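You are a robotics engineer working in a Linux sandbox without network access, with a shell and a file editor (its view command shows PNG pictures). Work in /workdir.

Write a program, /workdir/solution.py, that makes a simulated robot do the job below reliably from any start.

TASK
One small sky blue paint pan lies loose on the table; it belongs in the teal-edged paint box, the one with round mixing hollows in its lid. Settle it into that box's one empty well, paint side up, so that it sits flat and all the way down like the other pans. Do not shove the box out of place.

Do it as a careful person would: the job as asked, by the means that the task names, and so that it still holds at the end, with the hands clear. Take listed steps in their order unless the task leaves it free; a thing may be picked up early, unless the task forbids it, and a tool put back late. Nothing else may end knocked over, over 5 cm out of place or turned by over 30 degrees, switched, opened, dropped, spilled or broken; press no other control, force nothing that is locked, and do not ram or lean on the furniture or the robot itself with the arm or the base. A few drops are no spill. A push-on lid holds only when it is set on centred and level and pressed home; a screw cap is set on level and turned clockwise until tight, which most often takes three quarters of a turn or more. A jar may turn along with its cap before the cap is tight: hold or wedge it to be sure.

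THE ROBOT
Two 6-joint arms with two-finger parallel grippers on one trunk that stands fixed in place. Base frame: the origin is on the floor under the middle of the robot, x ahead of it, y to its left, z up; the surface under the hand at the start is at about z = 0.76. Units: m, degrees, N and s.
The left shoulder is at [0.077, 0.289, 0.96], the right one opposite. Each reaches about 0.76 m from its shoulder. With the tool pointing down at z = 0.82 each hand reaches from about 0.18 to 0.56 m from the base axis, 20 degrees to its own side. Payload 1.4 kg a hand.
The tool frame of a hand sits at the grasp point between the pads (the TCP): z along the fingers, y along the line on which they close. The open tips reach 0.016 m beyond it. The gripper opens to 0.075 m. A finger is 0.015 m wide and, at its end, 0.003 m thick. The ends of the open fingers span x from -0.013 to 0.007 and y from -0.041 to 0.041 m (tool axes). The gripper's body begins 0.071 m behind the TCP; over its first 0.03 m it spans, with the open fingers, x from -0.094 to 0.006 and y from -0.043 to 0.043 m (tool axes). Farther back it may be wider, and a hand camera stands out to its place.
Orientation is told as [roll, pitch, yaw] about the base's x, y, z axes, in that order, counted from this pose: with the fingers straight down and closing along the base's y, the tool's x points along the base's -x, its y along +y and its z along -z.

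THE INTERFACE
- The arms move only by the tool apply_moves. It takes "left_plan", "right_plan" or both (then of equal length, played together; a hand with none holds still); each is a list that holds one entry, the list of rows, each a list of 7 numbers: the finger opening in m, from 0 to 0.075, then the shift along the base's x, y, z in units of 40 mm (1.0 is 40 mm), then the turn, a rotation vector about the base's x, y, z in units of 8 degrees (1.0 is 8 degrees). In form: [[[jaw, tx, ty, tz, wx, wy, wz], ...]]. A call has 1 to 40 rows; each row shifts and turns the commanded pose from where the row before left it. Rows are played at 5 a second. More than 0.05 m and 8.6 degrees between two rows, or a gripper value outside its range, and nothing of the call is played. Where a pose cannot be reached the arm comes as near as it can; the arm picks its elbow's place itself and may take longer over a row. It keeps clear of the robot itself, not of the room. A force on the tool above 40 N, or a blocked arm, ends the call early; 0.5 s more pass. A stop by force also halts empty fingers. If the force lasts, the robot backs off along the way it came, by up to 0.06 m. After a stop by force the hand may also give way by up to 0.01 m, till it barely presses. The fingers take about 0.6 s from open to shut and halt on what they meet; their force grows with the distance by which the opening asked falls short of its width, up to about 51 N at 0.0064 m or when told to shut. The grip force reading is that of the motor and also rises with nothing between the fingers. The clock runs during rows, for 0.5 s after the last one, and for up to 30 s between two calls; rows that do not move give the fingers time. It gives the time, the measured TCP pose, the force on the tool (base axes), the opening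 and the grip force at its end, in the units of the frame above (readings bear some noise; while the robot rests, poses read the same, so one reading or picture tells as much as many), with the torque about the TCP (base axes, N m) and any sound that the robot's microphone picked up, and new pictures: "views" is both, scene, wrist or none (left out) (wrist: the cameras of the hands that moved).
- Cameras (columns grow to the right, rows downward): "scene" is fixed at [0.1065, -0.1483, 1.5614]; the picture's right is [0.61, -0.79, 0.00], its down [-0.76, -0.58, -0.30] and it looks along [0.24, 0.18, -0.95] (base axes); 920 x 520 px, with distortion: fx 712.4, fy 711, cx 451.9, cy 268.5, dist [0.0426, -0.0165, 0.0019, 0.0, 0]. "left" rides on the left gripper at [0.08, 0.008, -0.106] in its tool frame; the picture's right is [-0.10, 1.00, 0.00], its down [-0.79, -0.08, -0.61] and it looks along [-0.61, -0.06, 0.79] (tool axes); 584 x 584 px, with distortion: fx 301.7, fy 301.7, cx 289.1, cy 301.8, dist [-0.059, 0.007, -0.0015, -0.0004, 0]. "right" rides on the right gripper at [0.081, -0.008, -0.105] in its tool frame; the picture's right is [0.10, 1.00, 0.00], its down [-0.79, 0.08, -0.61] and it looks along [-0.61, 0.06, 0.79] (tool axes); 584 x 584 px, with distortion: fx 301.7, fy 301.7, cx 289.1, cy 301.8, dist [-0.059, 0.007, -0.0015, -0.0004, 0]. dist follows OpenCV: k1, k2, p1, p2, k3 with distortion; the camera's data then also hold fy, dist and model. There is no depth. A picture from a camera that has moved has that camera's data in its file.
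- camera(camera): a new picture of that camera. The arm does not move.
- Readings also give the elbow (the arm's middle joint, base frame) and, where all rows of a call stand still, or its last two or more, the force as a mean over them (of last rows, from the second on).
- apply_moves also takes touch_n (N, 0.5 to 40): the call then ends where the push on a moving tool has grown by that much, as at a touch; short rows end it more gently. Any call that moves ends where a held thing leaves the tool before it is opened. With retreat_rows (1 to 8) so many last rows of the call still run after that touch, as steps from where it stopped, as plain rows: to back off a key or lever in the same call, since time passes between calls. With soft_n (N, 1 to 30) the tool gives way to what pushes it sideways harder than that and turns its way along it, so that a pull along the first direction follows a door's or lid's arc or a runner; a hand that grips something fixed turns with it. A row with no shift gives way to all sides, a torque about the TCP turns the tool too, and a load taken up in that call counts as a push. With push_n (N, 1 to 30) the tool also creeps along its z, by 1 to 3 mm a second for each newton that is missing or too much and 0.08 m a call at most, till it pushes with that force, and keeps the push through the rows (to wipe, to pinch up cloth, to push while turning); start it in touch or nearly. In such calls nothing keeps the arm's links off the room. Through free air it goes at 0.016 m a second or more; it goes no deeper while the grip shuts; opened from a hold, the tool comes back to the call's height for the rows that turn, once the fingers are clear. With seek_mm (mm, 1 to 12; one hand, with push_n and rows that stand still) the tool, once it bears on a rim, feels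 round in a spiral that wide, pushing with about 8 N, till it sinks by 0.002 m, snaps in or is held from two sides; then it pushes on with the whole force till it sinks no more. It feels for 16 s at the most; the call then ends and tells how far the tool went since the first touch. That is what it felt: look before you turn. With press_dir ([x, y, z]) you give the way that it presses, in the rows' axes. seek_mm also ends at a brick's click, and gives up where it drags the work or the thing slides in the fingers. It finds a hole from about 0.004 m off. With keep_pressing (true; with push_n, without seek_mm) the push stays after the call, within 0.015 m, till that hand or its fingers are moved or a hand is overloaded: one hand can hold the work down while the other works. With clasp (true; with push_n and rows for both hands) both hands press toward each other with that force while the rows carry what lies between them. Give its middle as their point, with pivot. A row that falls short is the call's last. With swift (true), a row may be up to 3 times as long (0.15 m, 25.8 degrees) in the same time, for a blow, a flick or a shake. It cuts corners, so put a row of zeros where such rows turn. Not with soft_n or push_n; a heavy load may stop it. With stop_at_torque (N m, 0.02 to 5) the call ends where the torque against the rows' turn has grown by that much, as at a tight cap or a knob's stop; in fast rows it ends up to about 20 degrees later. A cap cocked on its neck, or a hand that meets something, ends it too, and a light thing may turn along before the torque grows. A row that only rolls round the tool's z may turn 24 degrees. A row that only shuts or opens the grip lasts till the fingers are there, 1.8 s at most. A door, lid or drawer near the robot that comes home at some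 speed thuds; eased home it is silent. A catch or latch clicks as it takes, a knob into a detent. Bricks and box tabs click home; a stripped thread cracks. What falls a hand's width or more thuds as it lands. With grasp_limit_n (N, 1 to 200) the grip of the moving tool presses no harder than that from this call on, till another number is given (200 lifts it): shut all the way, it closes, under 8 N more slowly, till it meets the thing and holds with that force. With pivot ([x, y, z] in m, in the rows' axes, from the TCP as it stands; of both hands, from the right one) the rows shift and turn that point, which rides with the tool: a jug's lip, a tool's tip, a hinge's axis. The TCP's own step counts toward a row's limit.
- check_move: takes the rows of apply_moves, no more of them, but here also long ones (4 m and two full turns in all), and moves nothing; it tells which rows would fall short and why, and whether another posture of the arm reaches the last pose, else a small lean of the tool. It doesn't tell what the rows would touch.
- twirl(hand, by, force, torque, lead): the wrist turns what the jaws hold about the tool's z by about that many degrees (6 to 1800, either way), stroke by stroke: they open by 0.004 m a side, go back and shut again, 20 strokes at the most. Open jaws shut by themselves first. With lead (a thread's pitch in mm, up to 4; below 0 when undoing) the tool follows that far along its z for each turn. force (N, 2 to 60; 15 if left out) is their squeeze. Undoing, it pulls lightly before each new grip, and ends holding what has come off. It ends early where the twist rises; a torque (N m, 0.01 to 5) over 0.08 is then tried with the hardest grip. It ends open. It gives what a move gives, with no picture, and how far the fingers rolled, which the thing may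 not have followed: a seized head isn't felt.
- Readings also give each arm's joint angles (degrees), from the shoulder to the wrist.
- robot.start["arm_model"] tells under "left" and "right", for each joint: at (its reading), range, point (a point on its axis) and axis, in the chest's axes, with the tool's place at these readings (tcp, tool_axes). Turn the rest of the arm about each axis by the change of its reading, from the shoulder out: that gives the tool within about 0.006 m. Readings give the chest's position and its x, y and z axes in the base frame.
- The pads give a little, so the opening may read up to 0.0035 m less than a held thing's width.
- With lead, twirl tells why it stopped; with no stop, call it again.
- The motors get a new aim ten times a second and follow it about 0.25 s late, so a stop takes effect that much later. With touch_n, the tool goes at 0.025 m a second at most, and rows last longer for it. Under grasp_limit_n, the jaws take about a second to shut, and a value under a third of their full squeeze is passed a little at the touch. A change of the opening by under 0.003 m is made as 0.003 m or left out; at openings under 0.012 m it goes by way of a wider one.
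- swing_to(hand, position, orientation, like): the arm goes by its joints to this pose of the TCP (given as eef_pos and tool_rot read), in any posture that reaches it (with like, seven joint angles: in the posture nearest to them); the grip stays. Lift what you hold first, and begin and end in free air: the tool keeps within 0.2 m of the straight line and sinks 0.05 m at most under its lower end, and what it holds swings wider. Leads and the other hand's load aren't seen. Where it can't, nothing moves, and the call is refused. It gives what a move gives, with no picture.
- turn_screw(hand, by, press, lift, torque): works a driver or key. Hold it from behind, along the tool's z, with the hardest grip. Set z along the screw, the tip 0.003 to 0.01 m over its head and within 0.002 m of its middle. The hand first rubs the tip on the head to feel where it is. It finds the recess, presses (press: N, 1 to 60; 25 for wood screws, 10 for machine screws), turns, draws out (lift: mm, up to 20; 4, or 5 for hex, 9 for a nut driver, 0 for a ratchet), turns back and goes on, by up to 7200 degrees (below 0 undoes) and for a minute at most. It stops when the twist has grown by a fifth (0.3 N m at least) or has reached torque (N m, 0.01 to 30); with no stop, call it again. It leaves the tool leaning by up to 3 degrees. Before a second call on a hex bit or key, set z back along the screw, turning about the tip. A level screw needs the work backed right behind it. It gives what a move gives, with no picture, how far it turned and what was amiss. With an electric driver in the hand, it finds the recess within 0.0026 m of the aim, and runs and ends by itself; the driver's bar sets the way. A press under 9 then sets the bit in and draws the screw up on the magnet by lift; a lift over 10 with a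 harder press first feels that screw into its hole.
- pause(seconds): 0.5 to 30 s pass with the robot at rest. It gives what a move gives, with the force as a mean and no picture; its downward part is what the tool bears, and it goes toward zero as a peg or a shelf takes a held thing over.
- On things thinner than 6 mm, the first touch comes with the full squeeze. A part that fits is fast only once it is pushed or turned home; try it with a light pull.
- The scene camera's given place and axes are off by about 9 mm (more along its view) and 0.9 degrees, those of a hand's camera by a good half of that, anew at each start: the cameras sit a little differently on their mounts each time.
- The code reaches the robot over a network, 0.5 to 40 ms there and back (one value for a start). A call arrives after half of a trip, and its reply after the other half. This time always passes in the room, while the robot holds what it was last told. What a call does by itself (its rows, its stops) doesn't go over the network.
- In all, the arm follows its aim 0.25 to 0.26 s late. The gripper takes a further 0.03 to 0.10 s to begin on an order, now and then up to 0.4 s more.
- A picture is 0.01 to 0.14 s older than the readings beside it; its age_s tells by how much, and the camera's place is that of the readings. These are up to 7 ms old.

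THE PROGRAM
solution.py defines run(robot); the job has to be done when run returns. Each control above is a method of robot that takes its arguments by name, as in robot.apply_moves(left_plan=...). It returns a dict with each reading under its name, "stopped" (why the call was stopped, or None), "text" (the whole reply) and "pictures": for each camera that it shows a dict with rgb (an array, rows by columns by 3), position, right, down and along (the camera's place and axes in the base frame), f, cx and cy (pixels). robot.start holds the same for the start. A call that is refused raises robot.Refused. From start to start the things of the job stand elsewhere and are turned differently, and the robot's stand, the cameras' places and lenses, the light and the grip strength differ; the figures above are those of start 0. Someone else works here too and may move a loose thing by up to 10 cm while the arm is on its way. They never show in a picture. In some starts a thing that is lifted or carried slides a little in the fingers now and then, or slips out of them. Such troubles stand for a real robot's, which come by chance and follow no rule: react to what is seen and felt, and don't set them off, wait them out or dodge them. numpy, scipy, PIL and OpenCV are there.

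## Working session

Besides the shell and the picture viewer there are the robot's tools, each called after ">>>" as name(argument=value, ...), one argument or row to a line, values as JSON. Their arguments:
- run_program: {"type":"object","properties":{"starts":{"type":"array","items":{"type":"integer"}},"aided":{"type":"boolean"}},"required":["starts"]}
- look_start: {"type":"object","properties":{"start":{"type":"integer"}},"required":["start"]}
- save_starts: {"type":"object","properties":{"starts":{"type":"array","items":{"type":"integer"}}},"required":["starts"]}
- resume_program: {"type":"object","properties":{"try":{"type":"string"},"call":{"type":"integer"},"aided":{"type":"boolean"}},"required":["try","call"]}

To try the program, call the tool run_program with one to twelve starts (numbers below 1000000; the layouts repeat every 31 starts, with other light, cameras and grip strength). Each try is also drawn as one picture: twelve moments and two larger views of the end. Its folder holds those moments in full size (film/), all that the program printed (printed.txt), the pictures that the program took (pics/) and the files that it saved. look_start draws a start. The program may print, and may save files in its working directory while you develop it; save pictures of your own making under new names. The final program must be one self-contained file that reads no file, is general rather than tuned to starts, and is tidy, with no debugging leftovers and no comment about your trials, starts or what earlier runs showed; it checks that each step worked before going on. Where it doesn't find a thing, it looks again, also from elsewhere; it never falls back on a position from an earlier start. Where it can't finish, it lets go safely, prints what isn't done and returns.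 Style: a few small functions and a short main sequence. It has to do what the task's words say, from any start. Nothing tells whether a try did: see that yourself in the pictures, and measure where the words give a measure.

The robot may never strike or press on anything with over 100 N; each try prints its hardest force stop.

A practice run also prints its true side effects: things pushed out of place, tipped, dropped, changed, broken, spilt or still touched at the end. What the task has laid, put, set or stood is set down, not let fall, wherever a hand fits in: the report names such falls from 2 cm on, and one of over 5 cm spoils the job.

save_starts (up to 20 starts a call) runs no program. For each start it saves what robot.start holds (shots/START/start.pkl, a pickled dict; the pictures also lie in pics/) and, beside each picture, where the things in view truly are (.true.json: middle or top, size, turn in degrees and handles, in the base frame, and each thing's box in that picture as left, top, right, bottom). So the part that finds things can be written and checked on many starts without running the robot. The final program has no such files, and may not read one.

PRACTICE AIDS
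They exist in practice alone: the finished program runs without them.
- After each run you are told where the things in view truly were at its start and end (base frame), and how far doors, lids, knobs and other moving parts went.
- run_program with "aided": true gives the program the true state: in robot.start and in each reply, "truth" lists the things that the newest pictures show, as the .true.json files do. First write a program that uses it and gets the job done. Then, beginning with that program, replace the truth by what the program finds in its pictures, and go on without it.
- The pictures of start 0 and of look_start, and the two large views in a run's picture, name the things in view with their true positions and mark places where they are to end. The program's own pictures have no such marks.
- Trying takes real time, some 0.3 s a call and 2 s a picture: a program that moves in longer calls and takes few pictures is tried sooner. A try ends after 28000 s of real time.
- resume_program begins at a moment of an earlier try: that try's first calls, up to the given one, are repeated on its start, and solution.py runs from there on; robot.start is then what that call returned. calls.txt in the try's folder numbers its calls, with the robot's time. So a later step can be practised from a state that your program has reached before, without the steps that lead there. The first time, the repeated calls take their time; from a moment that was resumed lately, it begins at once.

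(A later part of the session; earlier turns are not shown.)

>>> run_program(
  starts=[174,7001,7012,7023,7034,7045,7056,7067,7078,7089,7100],
)

```text
start 174: the program ran to its end; ended at 162 s after 75 calls; force stops 0; side effects: none; picture: runs/026_start174/film.png
truly, at the start (base frame, m): used sky blue paint pan middle [0.244, 0.153, 0.764], turned -109.0 degrees; sky blue well of the used paint box top [0.296, -0.049, 0.771], turned -90.0 degrees; used sap green paint pan middle [0.275, -0.049, 0.775], turned -90.0 degrees; used umber paint pan middle [0.275, -0.067, 0.775], turned -90.0 degrees; used sienna paint pan middle [0.275, -0.03, 0.775], turned -90.0 degrees; used indigo paint pan middle [0.296, -0.067, 0.775], turned -90.0 degrees; used olive paint pan middle [0.275, -0.086, 0.775], turned -90.0 degrees; used teal paint pan middle [0.296, -0.03, 0.775], turned -90.0 degrees; used turquoise paint pan middle [0.296, -0.086, 0.775], turned -90.0 degrees; used vermilion paint pan middle [0.316, -0.049, 0.775], turned -90.0 degrees; used magenta paint pan middle [0.316, -0.067, 0.775], turned -90.0 degrees; used rose red paint pan middle [0.316, -0.03, 0.775], turned -90.0 degrees; used sepia paint pan middle [0.275, -0.105, 0.775], turned -90.0 degrees; used crimson paint pan middle [0.316, -0.086, 0.775], turned -90.0 degrees; used mint green paint pan middle [0.296, -0.105, 0.775], turned -90.0 degrees; used paint box middle [0.3, -0.08, 0.771], turned -90.0 degrees
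truly, at the end (base frame, m): used sky blue paint pan middle [0.295, -0.048, 0.775], turned -90.0 degrees; sky blue well of the used paint box top [0.295, -0.049, 0.771], turned -90.0 degrees; eraser middle [0.3, -0.5, 0.766], turned 90.0 degrees; used black paint pan middle [0.275, -0.142, 0.775], turned -90.0 degrees; used deep green paint pan middle [0.295, -0.142, 0.775], turned -90.0 degrees; used violet paint pan middle [0.316, -0.142, 0.775], turned -90.0 degrees; used apricot paint pan middle [0.337, -0.142, 0.775], turned -90.0 degrees; used slate paint pan middle [0.275, -0.123, 0.775], turned -90.0 degrees; used cobalt paint pan middle [0.295, -0.123, 0.775], turned -90.0 degrees; used scarlet paint pan middle [0.316, -0.123, 0.775], turned -90.0 degrees; mixing saucer middle [0.475, -0.29, 0.77], turned 90.0 degrees; used coral paint pan middle [0.337, -0.123, 0.775], turned -90.0 degrees; used sepia paint pan middle [0.275, -0.105, 0.775], turned -90.0 degrees; used mint green paint pan middle [0.295, -0.105, 0.775], turned -90.0 degrees; used brick red paint pan middle [0.316, -0.105, 0.775], turned -90.0 degrees; used ochre paint pan middle [0.337, -0.105, 0.775], turned -90.0 degrees
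truly, parts that move: used paint box lid turns from 0 (shut) to 185 (open) degrees: 183.9 at the start, 183.9 to 183.9 on the way, 183.9 at the end
The pan sits flush in its well.

start 7001: the program ran to its end; ended at 238 s after 106 calls; force stops 0; side effects: none; picture: runs/026_start7001/film.png
truly, at the start (base frame, m): used sky blue paint pan middle [0.321, 0.212, 0.764], turned -10.0 degrees; sky blue well of the used paint box top [0.296, -0.049, 0.771], turned -90.0 degrees; used sienna paint pan middle [0.275, -0.03, 0.775], turned -90.0 degrees; used sap green paint pan middle [0.275, -0.049, 0.775], turned -90.0 degrees; used teal paint pan middle [0.296, -0.03, 0.775], turned -90.0 degrees; used umber paint pan middle [0.275, -0.067, 0.775], turned -90.0 degrees; used rose red paint pan middle [0.316, -0.03, 0.775], turned -90.0 degrees; used indigo paint pan middle [0.296, -0.067, 0.775], turned -90.0 degrees; used vermilion paint pan middle [0.316, -0.049, 0.775], turned -90.0 degrees; used olive paint pan middle [0.275, -0.086, 0.775], turned -90.0 degrees; used magenta paint pan middle [0.316, -0.067, 0.775], turned -90.0 degrees; used turquoise paint pan middle [0.296, -0.086, 0.775], turned -90.0 degrees; used sand paint pan middle [0.337, -0.03, 0.775], turned -90.0 degrees; used deep yellow paint pan middle [0.337, -0.049, 0.775], turned -90.0 degrees; used paint box middle [0.3, -0.08, 0.771], turned -90.0 degrees; used crimson paint pan middle [0.316, -0.086, 0.775], turned -90.0 degrees
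truly, at the end (base frame, m): used sky blue paint pan middle [0.295, -0.048, 0.775], turned -90.0 degrees; sky blue well of the used paint box top [0.295, -0.049, 0.771], turned -90.0 degrees; eraser middle [0.3, -0.5, 0.766], turned 90.0 degrees; used black paint pan middle [0.275, -0.142, 0.775], turned -90.0 degrees; used deep green paint pan middle [0.295, -0.142, 0.775], turned -90.0 degrees; used violet paint pan middle [0.316, -0.142, 0.775], turned -90.0 degrees; used apricot paint pan middle [0.337, -0.142, 0.775], turned -90.0 degrees; used slate paint pan middle [0.275, -0.123, 0.775], turned -90.0 degrees; used cobalt paint pan middle [0.295, -0.123, 0.775], turned -90.0 degrees; used scarlet paint pan middle [0.316, -0.123, 0.775], turned -90.0 degrees; mixing saucer middle [0.475, -0.29, 0.77], turned 90.0 degrees; used coral paint pan middle [0.337, -0.123, 0.775], turned -90.0 degrees; used sepia paint pan middle [0.275, -0.105, 0.775], turned -90.0 degrees; used mint green paint pan middle [0.295, -0.105, 0.775], turned -90.0 degrees; used brick red paint pan middle [0.316, -0.105, 0.775], turned -90.0 degrees; used ochre paint pan middle [0.337, -0.105, 0.775], turned -90.0 degrees
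truly, parts that move: used paint box lid turns from 0 (shut) to 185 (open) degrees: 183.9 at the start, 183.9 to 183.9 on the way, 183.9 at the end
The pan sits flush in its well.

start 7012: the program ran to its end; ended at 155 s after 73 calls; force stops 0; side effects: none; picture: runs/026_start7012/film.png
truly, at the start (base frame, m): used sky blue paint pan middle [0.292, -0.024, 0.764], turned 60.0 degrees; sky blue well of the used paint box top [0.296, -0.149, 0.771], turned -90.0 degrees; used violet paint pan middle [0.316, -0.242, 0.775], turned -90.0 degrees; used apricot paint pan middle [0.337, -0.242, 0.775], turned -90.0 degrees; used deep green paint pan middle [0.296, -0.242, 0.775], turned -90.0 degrees; used scarlet paint pan middle [0.316, -0.223, 0.775], turned -90.0 degrees; used coral paint pan middle [0.337, -0.223, 0.775], turned -90.0 degrees; used black paint pan middle [0.275, -0.242, 0.775], turned -90.0 degrees; used cobalt paint pan middle [0.296, -0.223, 0.775], turned -90.0 degrees; used slate paint pan middle [0.275, -0.223, 0.775], turned -90.0 degrees; used brick red paint pan middle [0.316, -0.205, 0.775], turned -90.0 degrees; used ochre paint pan middle [0.337, -0.205, 0.775], turned -90.0 degrees; used mint green paint pan middle [0.296, -0.205, 0.775], turned -90.0 degrees; used sepia paint pan middle [0.275, -0.205, 0.775], turned -90.0 degrees; used crimson paint pan middle [0.316, -0.186, 0.775], turned -90.0 degrees; used orange paint pan middle [0.337, -0.186, 0.775], turned -90.0 degrees
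truly, at the end (base frame, m): used sky blue paint pan middle [0.295, -0.149, 0.775], turned 89.0 degrees; sky blue well of the used paint box top [0.295, -0.149, 0.771], turned -90.0 degrees; used black paint pan middle [0.275, -0.242, 0.775], turned -90.0 degrees; used deep green paint pan middle [0.295, -0.242, 0.775], turned -90.0 degrees; used violet paint pan middle [0.316, -0.242, 0.775], turned -90.0 degrees; used slate paint pan middle [0.275, -0.223, 0.775], turned -90.0 degrees; used cobalt paint pan middle [0.295, -0.223, 0.775], turned -90.0 degrees; used apricot paint pan middle [0.337, -0.242, 0.775], turned -90.0 degrees; used scarlet paint pan middle [0.316, -0.223, 0.775], turned -90.0 degrees; used sepia paint pan middle [0.274, -0.205, 0.775], turned -90.0 degrees; used coral paint pan middle [0.337, -0.223, 0.775], turned -90.0 degrees; used mint green paint pan middle [0.295, -0.205, 0.775], turned -90.0 degrees; used brick red paint pan middle [0.316, -0.205, 0.775], turned -90.0 degrees; used ochre paint pan middle [0.337, -0.205, 0.775], turned -90.0 degrees; used olive paint pan middle [0.274, -0.186, 0.775], turned -90.0 degrees; used turquoise paint pan middle [0.295, -0.186, 0.775], turned -90.0 degrees
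truly, parts that move: used paint box lid turns from 0 (shut) to 185 (open) degrees: 183.9 at the start, 183.9 to 183.9 on the way, 183.9 at the end
The pan sits flush in its well.

start 7023: the program ran to its end; ended at 271 s after 115 calls; force stops 0; side effects: none; picture: runs/026_start7023/film.png
truly, at the start (base frame, m): used sky blue paint pan middle [0.352, 0.033, 0.764], turned 169.0 degrees; sky blue well of the used paint box top [0.296, -0.099, 0.771], turned -90.0 degrees; used apricot paint pan middle [0.337, -0.192, 0.775], turned -90.0 degrees; used violet paint pan middle [0.316, -0.192, 0.775], turned -90.0 degrees; used deep green paint pan middle [0.296, -0.192, 0.775], turned -90.0 degrees; used coral paint pan middle [0.337, -0.173, 0.775], turned -90.0 degrees; used scarlet paint pan middle [0.316, -0.173, 0.775], turned -90.0 degrees; used cobalt paint pan middle [0.296, -0.173, 0.775], turned -90.0 degrees; used black paint pan middle [0.275, -0.192, 0.775], turned -90.0 degrees; used ochre paint pan middle [0.337, -0.155, 0.775], turned -90.0 degrees; used brick red paint pan middle [0.316, -0.155, 0.775], turned -90.0 degrees; used slate paint pan middle [0.275, -0.173, 0.775], turned -90.0 degrees; used mint green paint pan middle [0.296, -0.155, 0.775], turned -90.0 degrees; used sepia paint pan middle [0.275, -0.155, 0.775], turned -90.0 degrees; used orange paint pan middle [0.337, -0.136, 0.775], turned -90.0 degrees; used crimson paint pan middle [0.316, -0.136, 0.775], turned -90.0 degrees
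truly, at the end (base frame, m): used sky blue paint pan middle [0.294, -0.099, 0.775], turned 91.0 degrees; sky blue well of the used paint box top [0.293, -0.099, 0.771], turned -89.0 degrees; used black paint pan middle [0.274, -0.193, 0.775], turned -89.0 degrees; used deep green paint pan middle [0.294, -0.192, 0.775], turned -89.0 degrees; used violet paint pan middle [0.315, -0.192, 0.775], turned -89.0 degrees; used apricot paint pan middle [0.336, -0.192, 0.775], turned -89.0 degrees; used slate paint pan middle [0.274, -0.174, 0.775], turned -89.0 degrees; used cobalt paint pan middle [0.294, -0.174, 0.775], turned -89.0 degrees; used scarlet paint pan middle [0.315, -0.174, 0.775], turned -89.0 degrees; used coral paint pan middle [0.336, -0.173, 0.775], turned -89.0 degrees; used sepia paint pan middle [0.273, -0.155, 0.775], turned -89.0 degrees; used mint green paint pan middle [0.294, -0.155, 0.775], turned -89.0 degrees; used brick red paint pan middle [0.315, -0.155, 0.775], turned -89.0 degrees; used ochre paint pan middle [0.335, -0.155, 0.775], turned -89.0 degrees; used olive paint pan middle [0.273, -0.137, 0.775], turned -89.0 degrees; used turquoise paint pan middle [0.294, -0.137, 0.775], turned -89.0 degrees
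truly, parts that move: used paint box lid turns from 0 (shut) to 185 (open) degrees: 183.9 at the start, 183.9 to 183.9 on the way, 183.9 at the end
The pan sits flush in its well.

start 7034: the program ran to its end; ended at 138 s after 63 calls; force stops 0; side effects: none; picture: runs/026_start7034/film.png
truly, at the start (base frame, m): used sky blue paint pan middle [0.281, 0.085, 0.764], turned -28.0 degrees; sky blue well of the used paint box top [0.296, -0.099, 0.771], turned -90.0 degrees; used apricot paint pan middle [0.337, -0.192, 0.775], turned -90.0 degrees; used coral paint pan middle [0.337, -0.173, 0.775], turned -90.0 degrees; used violet paint pan middle [0.316, -0.192, 0.775], turned -90.0 degrees; used scarlet paint pan middle [0.316, -0.173, 0.775], turned -90.0 degrees; used ochre paint pan middle [0.337, -0.155, 0.775], turned -90.0 degrees; used deep green paint pan middle [0.296, -0.192, 0.775], turned -90.0 degrees; used brick red paint pan middle [0.316, -0.155, 0.775], turned -90.0 degrees; used cobalt paint pan middle [0.296, -0.173, 0.775], turned -90.0 degrees; used orange paint pan middle [0.337, -0.136, 0.775], turned -90.0 degrees; used mint green paint pan middle [0.296, -0.155, 0.775], turned -90.0 degrees; used crimson paint pan middle [0.316, -0.136, 0.775], turned -90.0 degrees; used black paint pan middle [0.275, -0.192, 0.775], turned -90.0 degrees; used slate paint pan middle [0.275, -0.173, 0.775], turned -90.0 degrees; used turquoise paint pan middle [0.296, -0.136, 0.775], turned -90.0 degrees
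truly, at the end (base frame, m): used sky blue paint pan middle [0.296, -0.099, 0.775], turned -90.0 degrees; sky blue well of the used paint box top [0.295, -0.099, 0.771], turned -90.0 degrees; used black paint pan middle [0.275, -0.192, 0.775], turned -90.0 degrees; used deep green paint pan middle [0.295, -0.192, 0.775], turned -90.0 degrees; used violet paint pan middle [0.316, -0.192, 0.775], turned -90.0 degrees; used apricot paint pan middle [0.337, -0.192, 0.775], turned -90.0 degrees; used slate paint pan middle [0.275, -0.173, 0.775], turned -90.0 degrees; used cobalt paint pan middle [0.295, -0.173, 0.775], turned -90.0 degrees; used scarlet paint pan middle [0.316, -0.173, 0.775], turned -90.0 degrees; used coral paint pan middle [0.337, -0.173, 0.775], turned -90.0 degrees; used sepia paint pan middle [0.275, -0.155, 0.775], turned -90.0 degrees; used mint green paint pan middle [0.295, -0.155, 0.775], turned -90.0 degrees; used brick red paint pan middle [0.316, -0.155, 0.775], turned -90.0 degrees; used ochre paint pan middle [0.337, -0.155, 0.775], turned -90.0 degrees; used olive paint pan middle [0.275, -0.136, 0.775], turned -90.0 degrees; used turquoise paint pan middle [0.295, -0.136, 0.775], turned -90.0 degrees
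truly, parts that move: used paint box lid turns from 0 (shut) to 185 (open) degrees: 183.9 at the start, 183.9 to 183.9 on the way, 183.9 at the end
The pan sits flush in its well.

start 7045: the program ran to its end; ended at 203 s after 88 calls; force stops 0; side effects: none; picture: runs/026_start7045/film.png
truly, at the start (base frame, m): used sky blue paint pan middle [0.418, -0.008, 0.764], turned 164.0 degrees; sky blue well of the used paint box top [0.296, -0.099, 0.771], turned -90.0 degrees; used apricot paint pan middle [0.337, -0.192, 0.775], turned -90.0 degrees; used violet paint pan middle [0.316, -0.192, 0.775], turned -90.0 degrees; used coral paint pan middle [0.337, -0.173, 0.775], turned -90.0 degrees; used deep green paint pan middle [0.296, -0.192, 0.775], turned -90.0 degrees; used scarlet paint pan middle [0.316, -0.173, 0.775], turned -90.0 degrees; used cobalt paint pan middle [0.296, -0.173, 0.775], turned -90.0 degrees; used ochre paint pan middle [0.337, -0.155, 0.775], turned -90.0 degrees; used black paint pan middle [0.275, -0.192, 0.775], turned -90.0 degrees; used brick red paint pan middle [0.316, -0.155, 0.775], turned -90.0 degrees; used mint green paint pan middle [0.296, -0.155, 0.775], turned -90.0 degrees; used slate paint pan middle [0.275, -0.173, 0.775], turned -90.0 degrees; used orange paint pan middle [0.337, -0.136, 0.775], turned -90.0 degrees; used crimson paint pan middle [0.316, -0.136, 0.775], turned -90.0 degrees; used sepia paint pan middle [0.275, -0.155, 0.775], turned -90.0 degrees
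truly, at the end (base frame, m): used sky blue paint pan middle [0.295, -0.099, 0.775], turned 91.0 degrees; sky blue well of the used paint box top [0.295, -0.099, 0.771], turned -90.0 degrees; used black paint pan middle [0.275, -0.192, 0.775], turned -90.0 degrees; used deep green paint pan middle [0.295, -0.192, 0.775], turned -90.0 degrees; used violet paint pan middle [0.316, -0.192, 0.775], turned -90.0 degrees; used apricot paint pan middle [0.337, -0.192, 0.775], turned -90.0 degrees; used slate paint pan middle [0.275, -0.173, 0.775], turned -90.0 degrees; used cobalt paint pan middle [0.295, -0.173, 0.775], turned -90.0 degrees; used scarlet paint pan middle [0.316, -0.173, 0.775], turned -90.0 degrees; used coral paint pan middle [0.337, -0.173, 0.775], turned -90.0 degrees; used sepia paint pan middle [0.275, -0.155, 0.775], turned -90.0 degrees; used mint green paint pan middle [0.295, -0.155, 0.775], turned -90.0 degrees; used brick red paint pan middle [0.316, -0.155, 0.775], turned -90.0 degrees; used ochre paint pan middle [0.337, -0.155, 0.775], turned -90.0 degrees; used olive paint pan middle [0.274, -0.136, 0.775], turned -90.0 degrees; used turquoise paint pan middle [0.295, -0.136, 0.775], turned -90.0 degrees
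truly, parts that move: used paint box lid turns from 0 (shut) to 185 (open) degrees: 183.9 at the start, 183.9 to 183.9 on the way, 183.9 at the end
The pan sits flush in its well.

start 7056: the program ran to its end; ended at 137 s after 65 calls; force stops 0; side effects: none; picture: runs/026_start7056/film.png
truly, at the start (base frame, m): used sky blue paint pan middle [0.244, 0.153, 0.764], turned -109.0 degrees; sky blue well of the used paint box top [0.296, -0.049, 0.771], turned -90.0 degrees; used umber paint pan middle [0.275, -0.068, 0.775], turned -90.0 degrees; used olive paint pan middle [0.275, -0.086, 0.775], turned -90.0 degrees; used sap green paint pan middle [0.275, -0.049, 0.775], turned -90.0 degrees; used sepia paint pan middle [0.275, -0.105, 0.775], turned -90.0 degrees; used indigo paint pan middle [0.296, -0.068, 0.775], turned -90.0 degrees; used turquoise paint pan middle [0.296, -0.086, 0.775], turned -90.0 degrees; used mint green paint pan middle [0.296, -0.105, 0.775], turned -90.0 degrees; used sienna paint pan middle [0.275, -0.03, 0.775], turned -90.0 degrees; used slate paint pan middle [0.275, -0.123, 0.775], turned -90.0 degrees; used magenta paint pan middle [0.316, -0.068, 0.775], turned -90.0 degrees; used crimson paint pan middle [0.316, -0.086, 0.775], turned -90.0 degrees; used teal paint pan middle [0.296, -0.03, 0.775], turned -90.0 degrees; used cobalt paint pan middle [0.296, -0.123, 0.775], turned -90.0 degrees; used vermilion paint pan middle [0.316, -0.049, 0.775], turned -90.0 degrees
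truly, at the end (base frame, m): used sky blue paint pan middle [0.295, -0.049, 0.775], turned -92.0 degrees; sky blue well of the used paint box top [0.295, -0.049, 0.771], turned -90.0 degrees; eraser middle [0.3, -0.5, 0.766], turned 90.0 degrees; used black paint pan middle [0.275, -0.142, 0.775], turned -90.0 degrees; used deep green paint pan middle [0.295, -0.142, 0.775], turned -90.0 degrees; used violet paint pan middle [0.316, -0.142, 0.775], turned -90.0 degrees; used apricot paint pan middle [0.337, -0.142, 0.775], turned -90.0 degrees; used slate paint pan middle [0.275, -0.123, 0.775], turned -90.0 degrees; used cobalt paint pan middle [0.295, -0.123, 0.775], turned -90.0 degrees; used scarlet paint pan middle [0.316, -0.123, 0.775], turned -90.0 degrees; used coral paint pan middle [0.337, -0.123, 0.775], turned -90.0 degrees; mixing saucer middle [0.475, -0.29, 0.77], turned 90.0 degrees; used sepia paint pan middle [0.275, -0.105, 0.775], turned -90.0 degrees; used mint green paint pan middle [0.295, -0.105, 0.775], turned -90.0 degrees; used brick red paint pan middle [0.316, -0.105, 0.775], turned -90.0 degrees; used ochre paint pan middle [0.337, -0.105, 0.775], turned -90.0 degrees
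truly, parts that move: used paint box lid turns from 0 (shut) to 185 (open) degrees: 183.9 at the start, 183.9 to 183.9 on the way, 183.9 at the end
The pan sits flush in its well.

start 7067: the program ran to its end; ended at 211 s after 90 calls; force stops 0; side effects: none; picture: runs/026_start7067/film.png
truly, at the start (base frame, m): used sky blue paint pan middle [0.393, 0.194, 0.764], turned 180.0 degrees; sky blue well of the used paint box top [0.296, -0.149, 0.771], turned -90.0 degrees; used rose red paint pan middle [0.316, -0.13, 0.775], turned -90.0 degrees; used teal paint pan middle [0.296, -0.13, 0.775], turned -90.0 degrees; used sand paint pan middle [0.337, -0.13, 0.775], turned -90.0 degrees; used vermilion paint pan middle [0.316, -0.149, 0.775], turned -90.0 degrees; used sienna paint pan middle [0.275, -0.13, 0.775], turned -90.0 degrees; used deep yellow paint pan middle [0.337, -0.149, 0.775], turned -90.0 degrees; used sap green paint pan middle [0.275, -0.149, 0.775], turned -90.0 degrees; used magenta paint pan middle [0.316, -0.168, 0.775], turned -90.0 degrees; used indigo paint pan middle [0.296, -0.168, 0.775], turned -90.0 degrees; used lemon yellow paint pan middle [0.337, -0.168, 0.775], turned -90.0 degrees; used umber paint pan middle [0.275, -0.168, 0.775], turned -90.0 degrees; used crimson paint pan middle [0.316, -0.186, 0.775], turned -90.0 degrees; used turquoise paint pan middle [0.296, -0.186, 0.775], turned -90.0 degrees; used orange paint pan middle [0.337, -0.186, 0.775], turned -90.0 degrees
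truly, at the end (base frame, m): used sky blue paint pan middle [0.295, -0.149, 0.775], turned -89.0 degrees; sky blue well of the used paint box top [0.295, -0.149, 0.771], turned -90.0 degrees; used black paint pan middle [0.275, -0.242, 0.775], turned -90.0 degrees; used deep green paint pan middle [0.295, -0.242, 0.775], turned -90.0 degrees; used violet paint pan middle [0.316, -0.242, 0.775], turned -90.0 degrees; used slate paint pan middle [0.275, -0.223, 0.775], turned -90.0 degrees; used cobalt paint pan middle [0.295, -0.223, 0.775], turned -90.0 degrees; used apricot paint pan middle [0.337, -0.242, 0.775], turned -90.0 degrees; used scarlet paint pan middle [0.316, -0.223, 0.775], turned -90.0 degrees; used sepia paint pan middle [0.275, -0.205, 0.775], turned -90.0 degrees; used coral paint pan middle [0.337, -0.223, 0.775], turned -90.0 degrees; used mint green paint pan middle [0.295, -0.205, 0.775], turned -90.0 degrees; used brick red paint pan middle [0.316, -0.205, 0.775], turned -90.0 degrees; used ochre paint pan middle [0.337, -0.205, 0.775], turned -90.0 degrees; used olive paint pan middle [0.275, -0.186, 0.775], turned -90.0 degrees; used turquoise paint pan middle [0.295, -0.186, 0.775], turned -90.0 degrees
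truly, parts that move: used paint box lid turns from 0 (shut) to 185 (open) degrees: 183.9 at the start, 183.9 to 183.9 on the way, 183.9 at the end
The pan sits flush in its well.

start 7078: the program ran to its end; ended at 131 s after 57 calls; force stops 0; side effects: none; picture: runs/026_start7078/film.png
truly, at the start (base frame, m): used sky blue paint pan middle [0.308, 0.062, 0.764], turned 11.0 degrees; sky blue well of the used paint box top [0.296, -0.049, 0.771], turned -90.0 degrees; used brick red paint pan middle [0.316, -0.105, 0.775], turned -90.0 degrees; used mint green paint pan middle [0.296, -0.105, 0.775], turned -90.0 degrees; used crimson paint pan middle [0.316, -0.086, 0.775], turned -90.0 degrees; used scarlet paint pan middle [0.316, -0.123, 0.775], turned -90.0 degrees; used ochre paint pan middle [0.337, -0.105, 0.775], turned -90.0 degrees; used turquoise paint pan middle [0.296, -0.086, 0.775], turned -90.0 degrees; used cobalt paint pan middle [0.296, -0.123, 0.775], turned -90.0 degrees; used orange paint pan middle [0.337, -0.086, 0.775], turned -90.0 degrees; used coral paint pan middle [0.337, -0.123, 0.775], turned -90.0 degrees; used magenta paint pan middle [0.316, -0.068, 0.775], turned -90.0 degrees; used violet paint pan middle [0.316, -0.142, 0.775], turned -90.0 degrees; used sepia paint pan middle [0.275, -0.105, 0.775], turned -90.0 degrees; used indigo paint pan middle [0.296, -0.068, 0.775], turned -90.0 degrees; used deep green paint pan middle [0.296, -0.142, 0.775], turned -90.0 degrees
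truly, at the end (base frame, m): used sky blue paint pan middle [0.295, -0.049, 0.775], turned -90.0 degrees; sky blue well of the used paint box top [0.295, -0.049, 0.771], turned -90.0 degrees; eraser middle [0.3, -0.5, 0.766], turned 90.0 degrees; used black paint pan middle [0.275, -0.142, 0.775], turned -90.0 degrees; used deep green paint pan middle [0.295, -0.142, 0.775], turned -90.0 degrees; used violet paint pan middle [0.316, -0.142, 0.775], turned -90.0 degrees; used apricot paint pan middle [0.337, -0.142, 0.775], turned -90.0 degrees; used slate paint pan middle [0.275, -0.123, 0.775], turned -90.0 degrees; used cobalt paint pan middle [0.295, -0.123, 0.775], turned -90.0 degrees; used scarlet paint pan middle [0.316, -0.123, 0.775], turned -90.0 degrees; mixing saucer middle [0.475, -0.29, 0.77], turned 90.0 degrees; used coral paint pan middle [0.337, -0.123, 0.775], turned -90.0 degrees; used sepia paint pan middle [0.275, -0.105, 0.775], turned -90.0 degrees; used mint green paint pan middle [0.295, -0.105, 0.775], turned -90.0 degrees; used brick red paint pan middle [0.316, -0.105, 0.775], turned -90.0 degrees; used ochre paint pan middle [0.337, -0.105, 0.775], turned -90.0 degrees
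truly, parts that move: used paint box lid turns from 0 (shut) to 185 (open) degrees: 183.9 at the start, 183.9 to 183.9 on the way, 183.9 at the end
The pan sits flush in its well.

start 7089: the program ran to its end; ended at 133 s after 62 calls; force stops 0; side effects: none; picture: runs/026_start7089/film.png
truly, at the start (base frame, m): used sky blue paint pan middle [0.403, -0.011, 0.764], turned -32.0 degrees; sky blue well of the used paint box top [0.296, -0.099, 0.771], turned -90.0 degrees; used mint green paint pan middle [0.296, -0.155, 0.775], turned -90.0 degrees; used cobalt paint pan middle [0.296, -0.173, 0.775], turned -90.0 degrees; used sepia paint pan middle [0.275, -0.155, 0.775], turned -90.0 degrees; used slate paint pan middle [0.275, -0.173, 0.775], turned -90.0 degrees; used turquoise paint pan middle [0.296, -0.136, 0.775], turned -90.0 degrees; used brick red paint pan middle [0.316, -0.155, 0.775], turned -90.0 degrees; used scarlet paint pan middle [0.316, -0.173, 0.775], turned -90.0 degrees; used olive paint pan middle [0.275, -0.136, 0.775], turned -90.0 degrees; used deep green paint pan middle [0.296, -0.192, 0.775], turned -90.0 degrees; used black paint pan middle [0.275, -0.192, 0.775], turned -90.0 degrees; used crimson paint pan middle [0.316, -0.136, 0.775], turned -90.0 degrees; used violet paint pan middle [0.316, -0.192, 0.775], turned -90.0 degrees; used indigo paint pan middle [0.296, -0.118, 0.775], turned -90.0 degrees; used umber paint pan middle [0.275, -0.118, 0.775], turned -90.0 degrees
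truly, at the end (base frame, m): used sky blue paint pan middle [0.295, -0.099, 0.775], turned -90.0 degrees; sky blue well of the used paint box top [0.295, -0.099, 0.771], turned -90.0 degrees; used black paint pan middle [0.275, -0.192, 0.775], turned -90.0 degrees; used deep green paint pan middle [0.295, -0.192, 0.775], turned -90.0 degrees; used violet paint pan middle [0.316, -0.192, 0.775], turned -90.0 degrees; used apricot paint pan middle [0.337, -0.192, 0.775], turned -90.0 degrees; used slate paint pan middle [0.275, -0.173, 0.775], turned -90.0 degrees; used cobalt paint pan middle [0.295, -0.173, 0.775], turned -90.0 degrees; used scarlet paint pan middle [0.316, -0.173, 0.775], turned -90.0 degrees; used coral paint pan middle [0.337, -0.173, 0.775], turned -90.0 degrees; used sepia paint pan middle [0.275, -0.155, 0.775], turned -90.0 degrees; used mint green paint pan middle [0.295, -0.155, 0.775], turned -90.0 degrees; used brick red paint pan middle [0.316, -0.155, 0.775], turned -90.0 degrees; used ochre paint pan middle [0.337, -0.155, 0.775], turned -90.0 degrees; used olive paint pan middle [0.275, -0.136, 0.775], turned -90.0 degrees; used turquoise paint pan middle [0.295, -0.136, 0.775], turned -90.0 degrees
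truly, parts that move: used paint box lid turns from 0 (shut) to 185 (open) degrees: 183.9 at the start, 183.9 to 183.9 on the way, 183.9 at the end
The pan sits flush in its well.

start 7100: the program ran to its end; ended at 224 s after 95 calls; force stops 0; side effects: none; picture: runs/026_start7100/film.png
truly, at the start (base frame, m): used sky blue paint pan middle [0.422, 0.191, 0.764], turned -38.0 degrees; sky blue well of the used paint box top [0.296, -0.099, 0.771], turned -90.0 degrees; used sap green paint pan middle [0.275, -0.099, 0.775], turned -90.0 degrees; used sienna paint pan middle [0.275, -0.08, 0.775], turned -90.0 degrees; used umber paint pan middle [0.275, -0.118, 0.775], turned -90.0 degrees; used olive paint pan middle [0.275, -0.136, 0.775], turned -90.0 degrees; used teal paint pan middle [0.296, -0.08, 0.775], turned -90.0 degrees; used indigo paint pan middle [0.296, -0.118, 0.775], turned -90.0 degrees; used turquoise paint pan middle [0.296, -0.136, 0.775], turned -90.0 degrees; used sepia paint pan middle [0.275, -0.155, 0.775], turned -90.0 degrees; used vermilion paint pan middle [0.316, -0.099, 0.775], turned -90.0 degrees; used rose red paint pan middle [0.316, -0.08, 0.775], turned -90.0 degrees; used magenta paint pan middle [0.316, -0.118, 0.775], turned -90.0 degrees; used mint green paint pan middle [0.296, -0.155, 0.775], turned -90.0 degrees; used crimson paint pan middle [0.316, -0.136, 0.775], turned -90.0 degrees; used paint box middle [0.3, -0.13, 0.771], turned -90.0 degrees
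truly, at the end (base frame, m): used sky blue paint pan middle [0.294, -0.099, 0.775], turned 91.0 degrees; sky blue well of the used paint box top [0.295, -0.099, 0.771], turned -90.0 degrees; used black paint pan middle [0.275, -0.192, 0.775], turned -90.0 degrees; used deep green paint pan middle [0.295, -0.192, 0.775], turned -90.0 degrees; used violet paint pan middle [0.316, -0.192, 0.775], turned -90.0 degrees; used apricot paint pan middle [0.337, -0.192, 0.775], turned -90.0 degrees; used slate paint pan middle [0.275, -0.174, 0.775], turned -90.0 degrees; used cobalt paint pan middle [0.295, -0.174, 0.775], turned -90.0 degrees; used scarlet paint pan middle [0.316, -0.174, 0.775], turned -90.0 degrees; used coral paint pan middle [0.337, -0.174, 0.775], turned -90.0 degrees; used sepia paint pan middle [0.274, -0.155, 0.775], turned -90.0 degrees; used mint green paint pan middle [0.295, -0.155, 0.775], turned -90.0 degrees; used brick red paint pan middle [0.316, -0.155, 0.775], turned -90.0 degrees; used ochre paint pan middle [0.337, -0.155, 0.775], turned -90.0 degrees; used olive paint pan middle [0.274, -0.137, 0.775], turned -90.0 degrees; used turquoise paint pan middle [0.295, -0.137, 0.775], turned -90.0 degrees
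truly, parts that move: used paint box lid turns from 0 (shut) to 185 (open) degrees: 183.9 at the start, 183.9 to 183.9 on the way, 183.9 at the end
The pan sits flush in its well.
```

```bash
cd /workdir && cmp solution.py dev/solution_v3.py && echo same; wc -l solution.py; ls runs | tail -15; for s in 174 7001 7012 7023 7034 7045 7056 7067 7078 7089 7100; do echo "== $s"; cat runs/026_start$s/printed.txt | head -20; wc -l runs/026_start$s/calls.txt; done
```

```text
same
892 solution.py
024_start50077
024_start600123
025_start174
025_start195
026_start174
026_start7001
026_start7012
026_start7023
026_start7034
026_start7045
026_start7056
026_start7067
026_start7078
026_start7089
026_start7100
== 174
The pan sits flush in its well.
75 runs/026_start174/calls.txt
== 7001
The pan sits flush in its well.
106 runs/026_start7001/calls.txt
== 7012
The pan sits flush in its well.
73 runs/026_start7012/calls.txt
== 7023
The pan sits flush in its well.
115 runs/026_start7023/calls.txt
== 7034
The pan sits flush in its well.
63 runs/026_start7034/calls.txt
== 7045
The pan sits flush in its well.
88 runs/026_start7045/calls.txt
== 7056
The pan sits flush in its well.
65 runs/026_start7056/calls.txt
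== 7067
The pan sits flush in its well.
90 runs/026_start7067/calls.txt
== 7078
The pan sits flush in its well.
57 runs/026_start7078/calls.txt
== 7089
The pan sits flush in its well.
62 runs/026_start7089/calls.txt
== 7100
The pan sits flush in its well.
95 runs/026_start7100/calls.txt
```

```bash
cd /workdir && cat runs/026_start7023/calls.txt | cut -c1-220; ls runs/026_start7023
```

```text
1 4.6 s apply_moves
2 6.4 s apply_moves
3 7.1 s apply_moves
4 9.9 s apply_moves
5 10.7 s apply_moves
6 12.7 s apply_moves
7 13.4 s apply_moves
8 16.3 s apply_moves
9 17.1 s apply_moves
10 18.5 s apply_moves
11 19.2 s apply_moves
12 20.5 s apply_moves
13 21.6 s apply_moves
14 22.4 s apply_moves
15 23.5 s apply_moves
16 25.4 s apply_moves
17 29.0 s apply_moves
18 29.8 s apply_moves
19 31.8 s apply_moves
20 32.5 s apply_moves
21 34.5 s apply_moves
22 35.8 s apply_moves
23 36.5 s apply_moves
24 40.4 s apply_moves
25 41.1 s apply_moves
26 45.5 s apply_moves
27 51.4 s apply_moves
28 55.0 s apply_moves
29 58.5 s apply_moves
30 62.6 s apply_moves
31 64.8 s apply_moves
32 67.3 s apply_moves
33 70.7 s apply_moves
34 71.4 s apply_moves
35 75.3 s apply_moves
36 76.0 s apply_moves
37 80.5 s apply_moves
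38 81.2 s apply_moves
39 85.5 s apply_moves
40 86.3 s apply_moves
41 90.1 s apply_moves
42 91.4 s apply_moves
43 95.0 s apply_moves
44 95.8 s apply_moves
45 99.5 s apply_moves
46 100.2 s apply_moves
47 103.9 s apply_moves
48 104.6 s apply_moves
49 108.3 s apply_moves
50 109.0 s apply_moves
51 112.7 s apply_moves
52 113.4 s apply_moves
53 114.9 s apply_moves
54 117.0 s apply_moves
55 123.6 s apply_moves
56 127.3 s apply_moves
57 130.9 s apply_moves
58 134.4 s apply_moves
59 137.8 s apply_moves
60 139.1 s apply_moves
61 143.8 s apply_moves
62 145.4 s apply_moves
63 146.3 s apply_moves
64 148.3 s apply_moves
65 149.0 s apply_moves
66 150.2 s apply_moves
67 152.2 s apply_moves
68 154.7 s apply_moves
69 156.0 s apply_moves
70 159.9 s apply_moves
71 160.7 s apply_moves
72 168.3 s apply_moves
73 174.3 s apply_moves
74 177.8 s apply_moves
75 181.9 s apply_moves
76 185.3 s apply_moves
77 187.8 s apply_moves
78 189.5 s apply_moves
79 192.2 s apply_moves
80 192.9 s apply_moves
81 196.7 s apply_moves
82 198.0 s apply_moves
83 201.6 s apply_moves
84 202.8 s apply_moves
85 206.5 s apply_moves
86 207.7 s apply_moves
87 212.2 s apply_moves
88 212.9 s apply_moves
89 216.7 s apply_moves
90 217.5 s apply_moves
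91 221.3 s apply_moves
92 222.1 s apply_moves
93 225.7 s apply_moves
94 226.5 s apply_moves
95 230.1 s apply_moves
96 230.9 s apply_moves
97 232.3 s apply_moves
98 237.2 s apply_moves
99 238.2 s apply_moves
100 239.1 s apply_moves
101 240.4 s apply_moves
102 241.2 s apply_moves
103 242.9 s apply_moves
104 243.7 s apply_moves
105 247.9 s apply_moves
106 248.6 s apply_moves
107 253.1 s apply_moves
108 256.6 s apply_moves
109 260.2 s apply_moves
110 260.9 s apply_moves
111 265.1 s apply_moves
112 266.7 s apply_moves
113 267.4 s apply_moves
114 270.5 s apply_moves
115 271.4 s apply_moves
calls.txt
film
film.png
pics
printed.txt
solution.py
```

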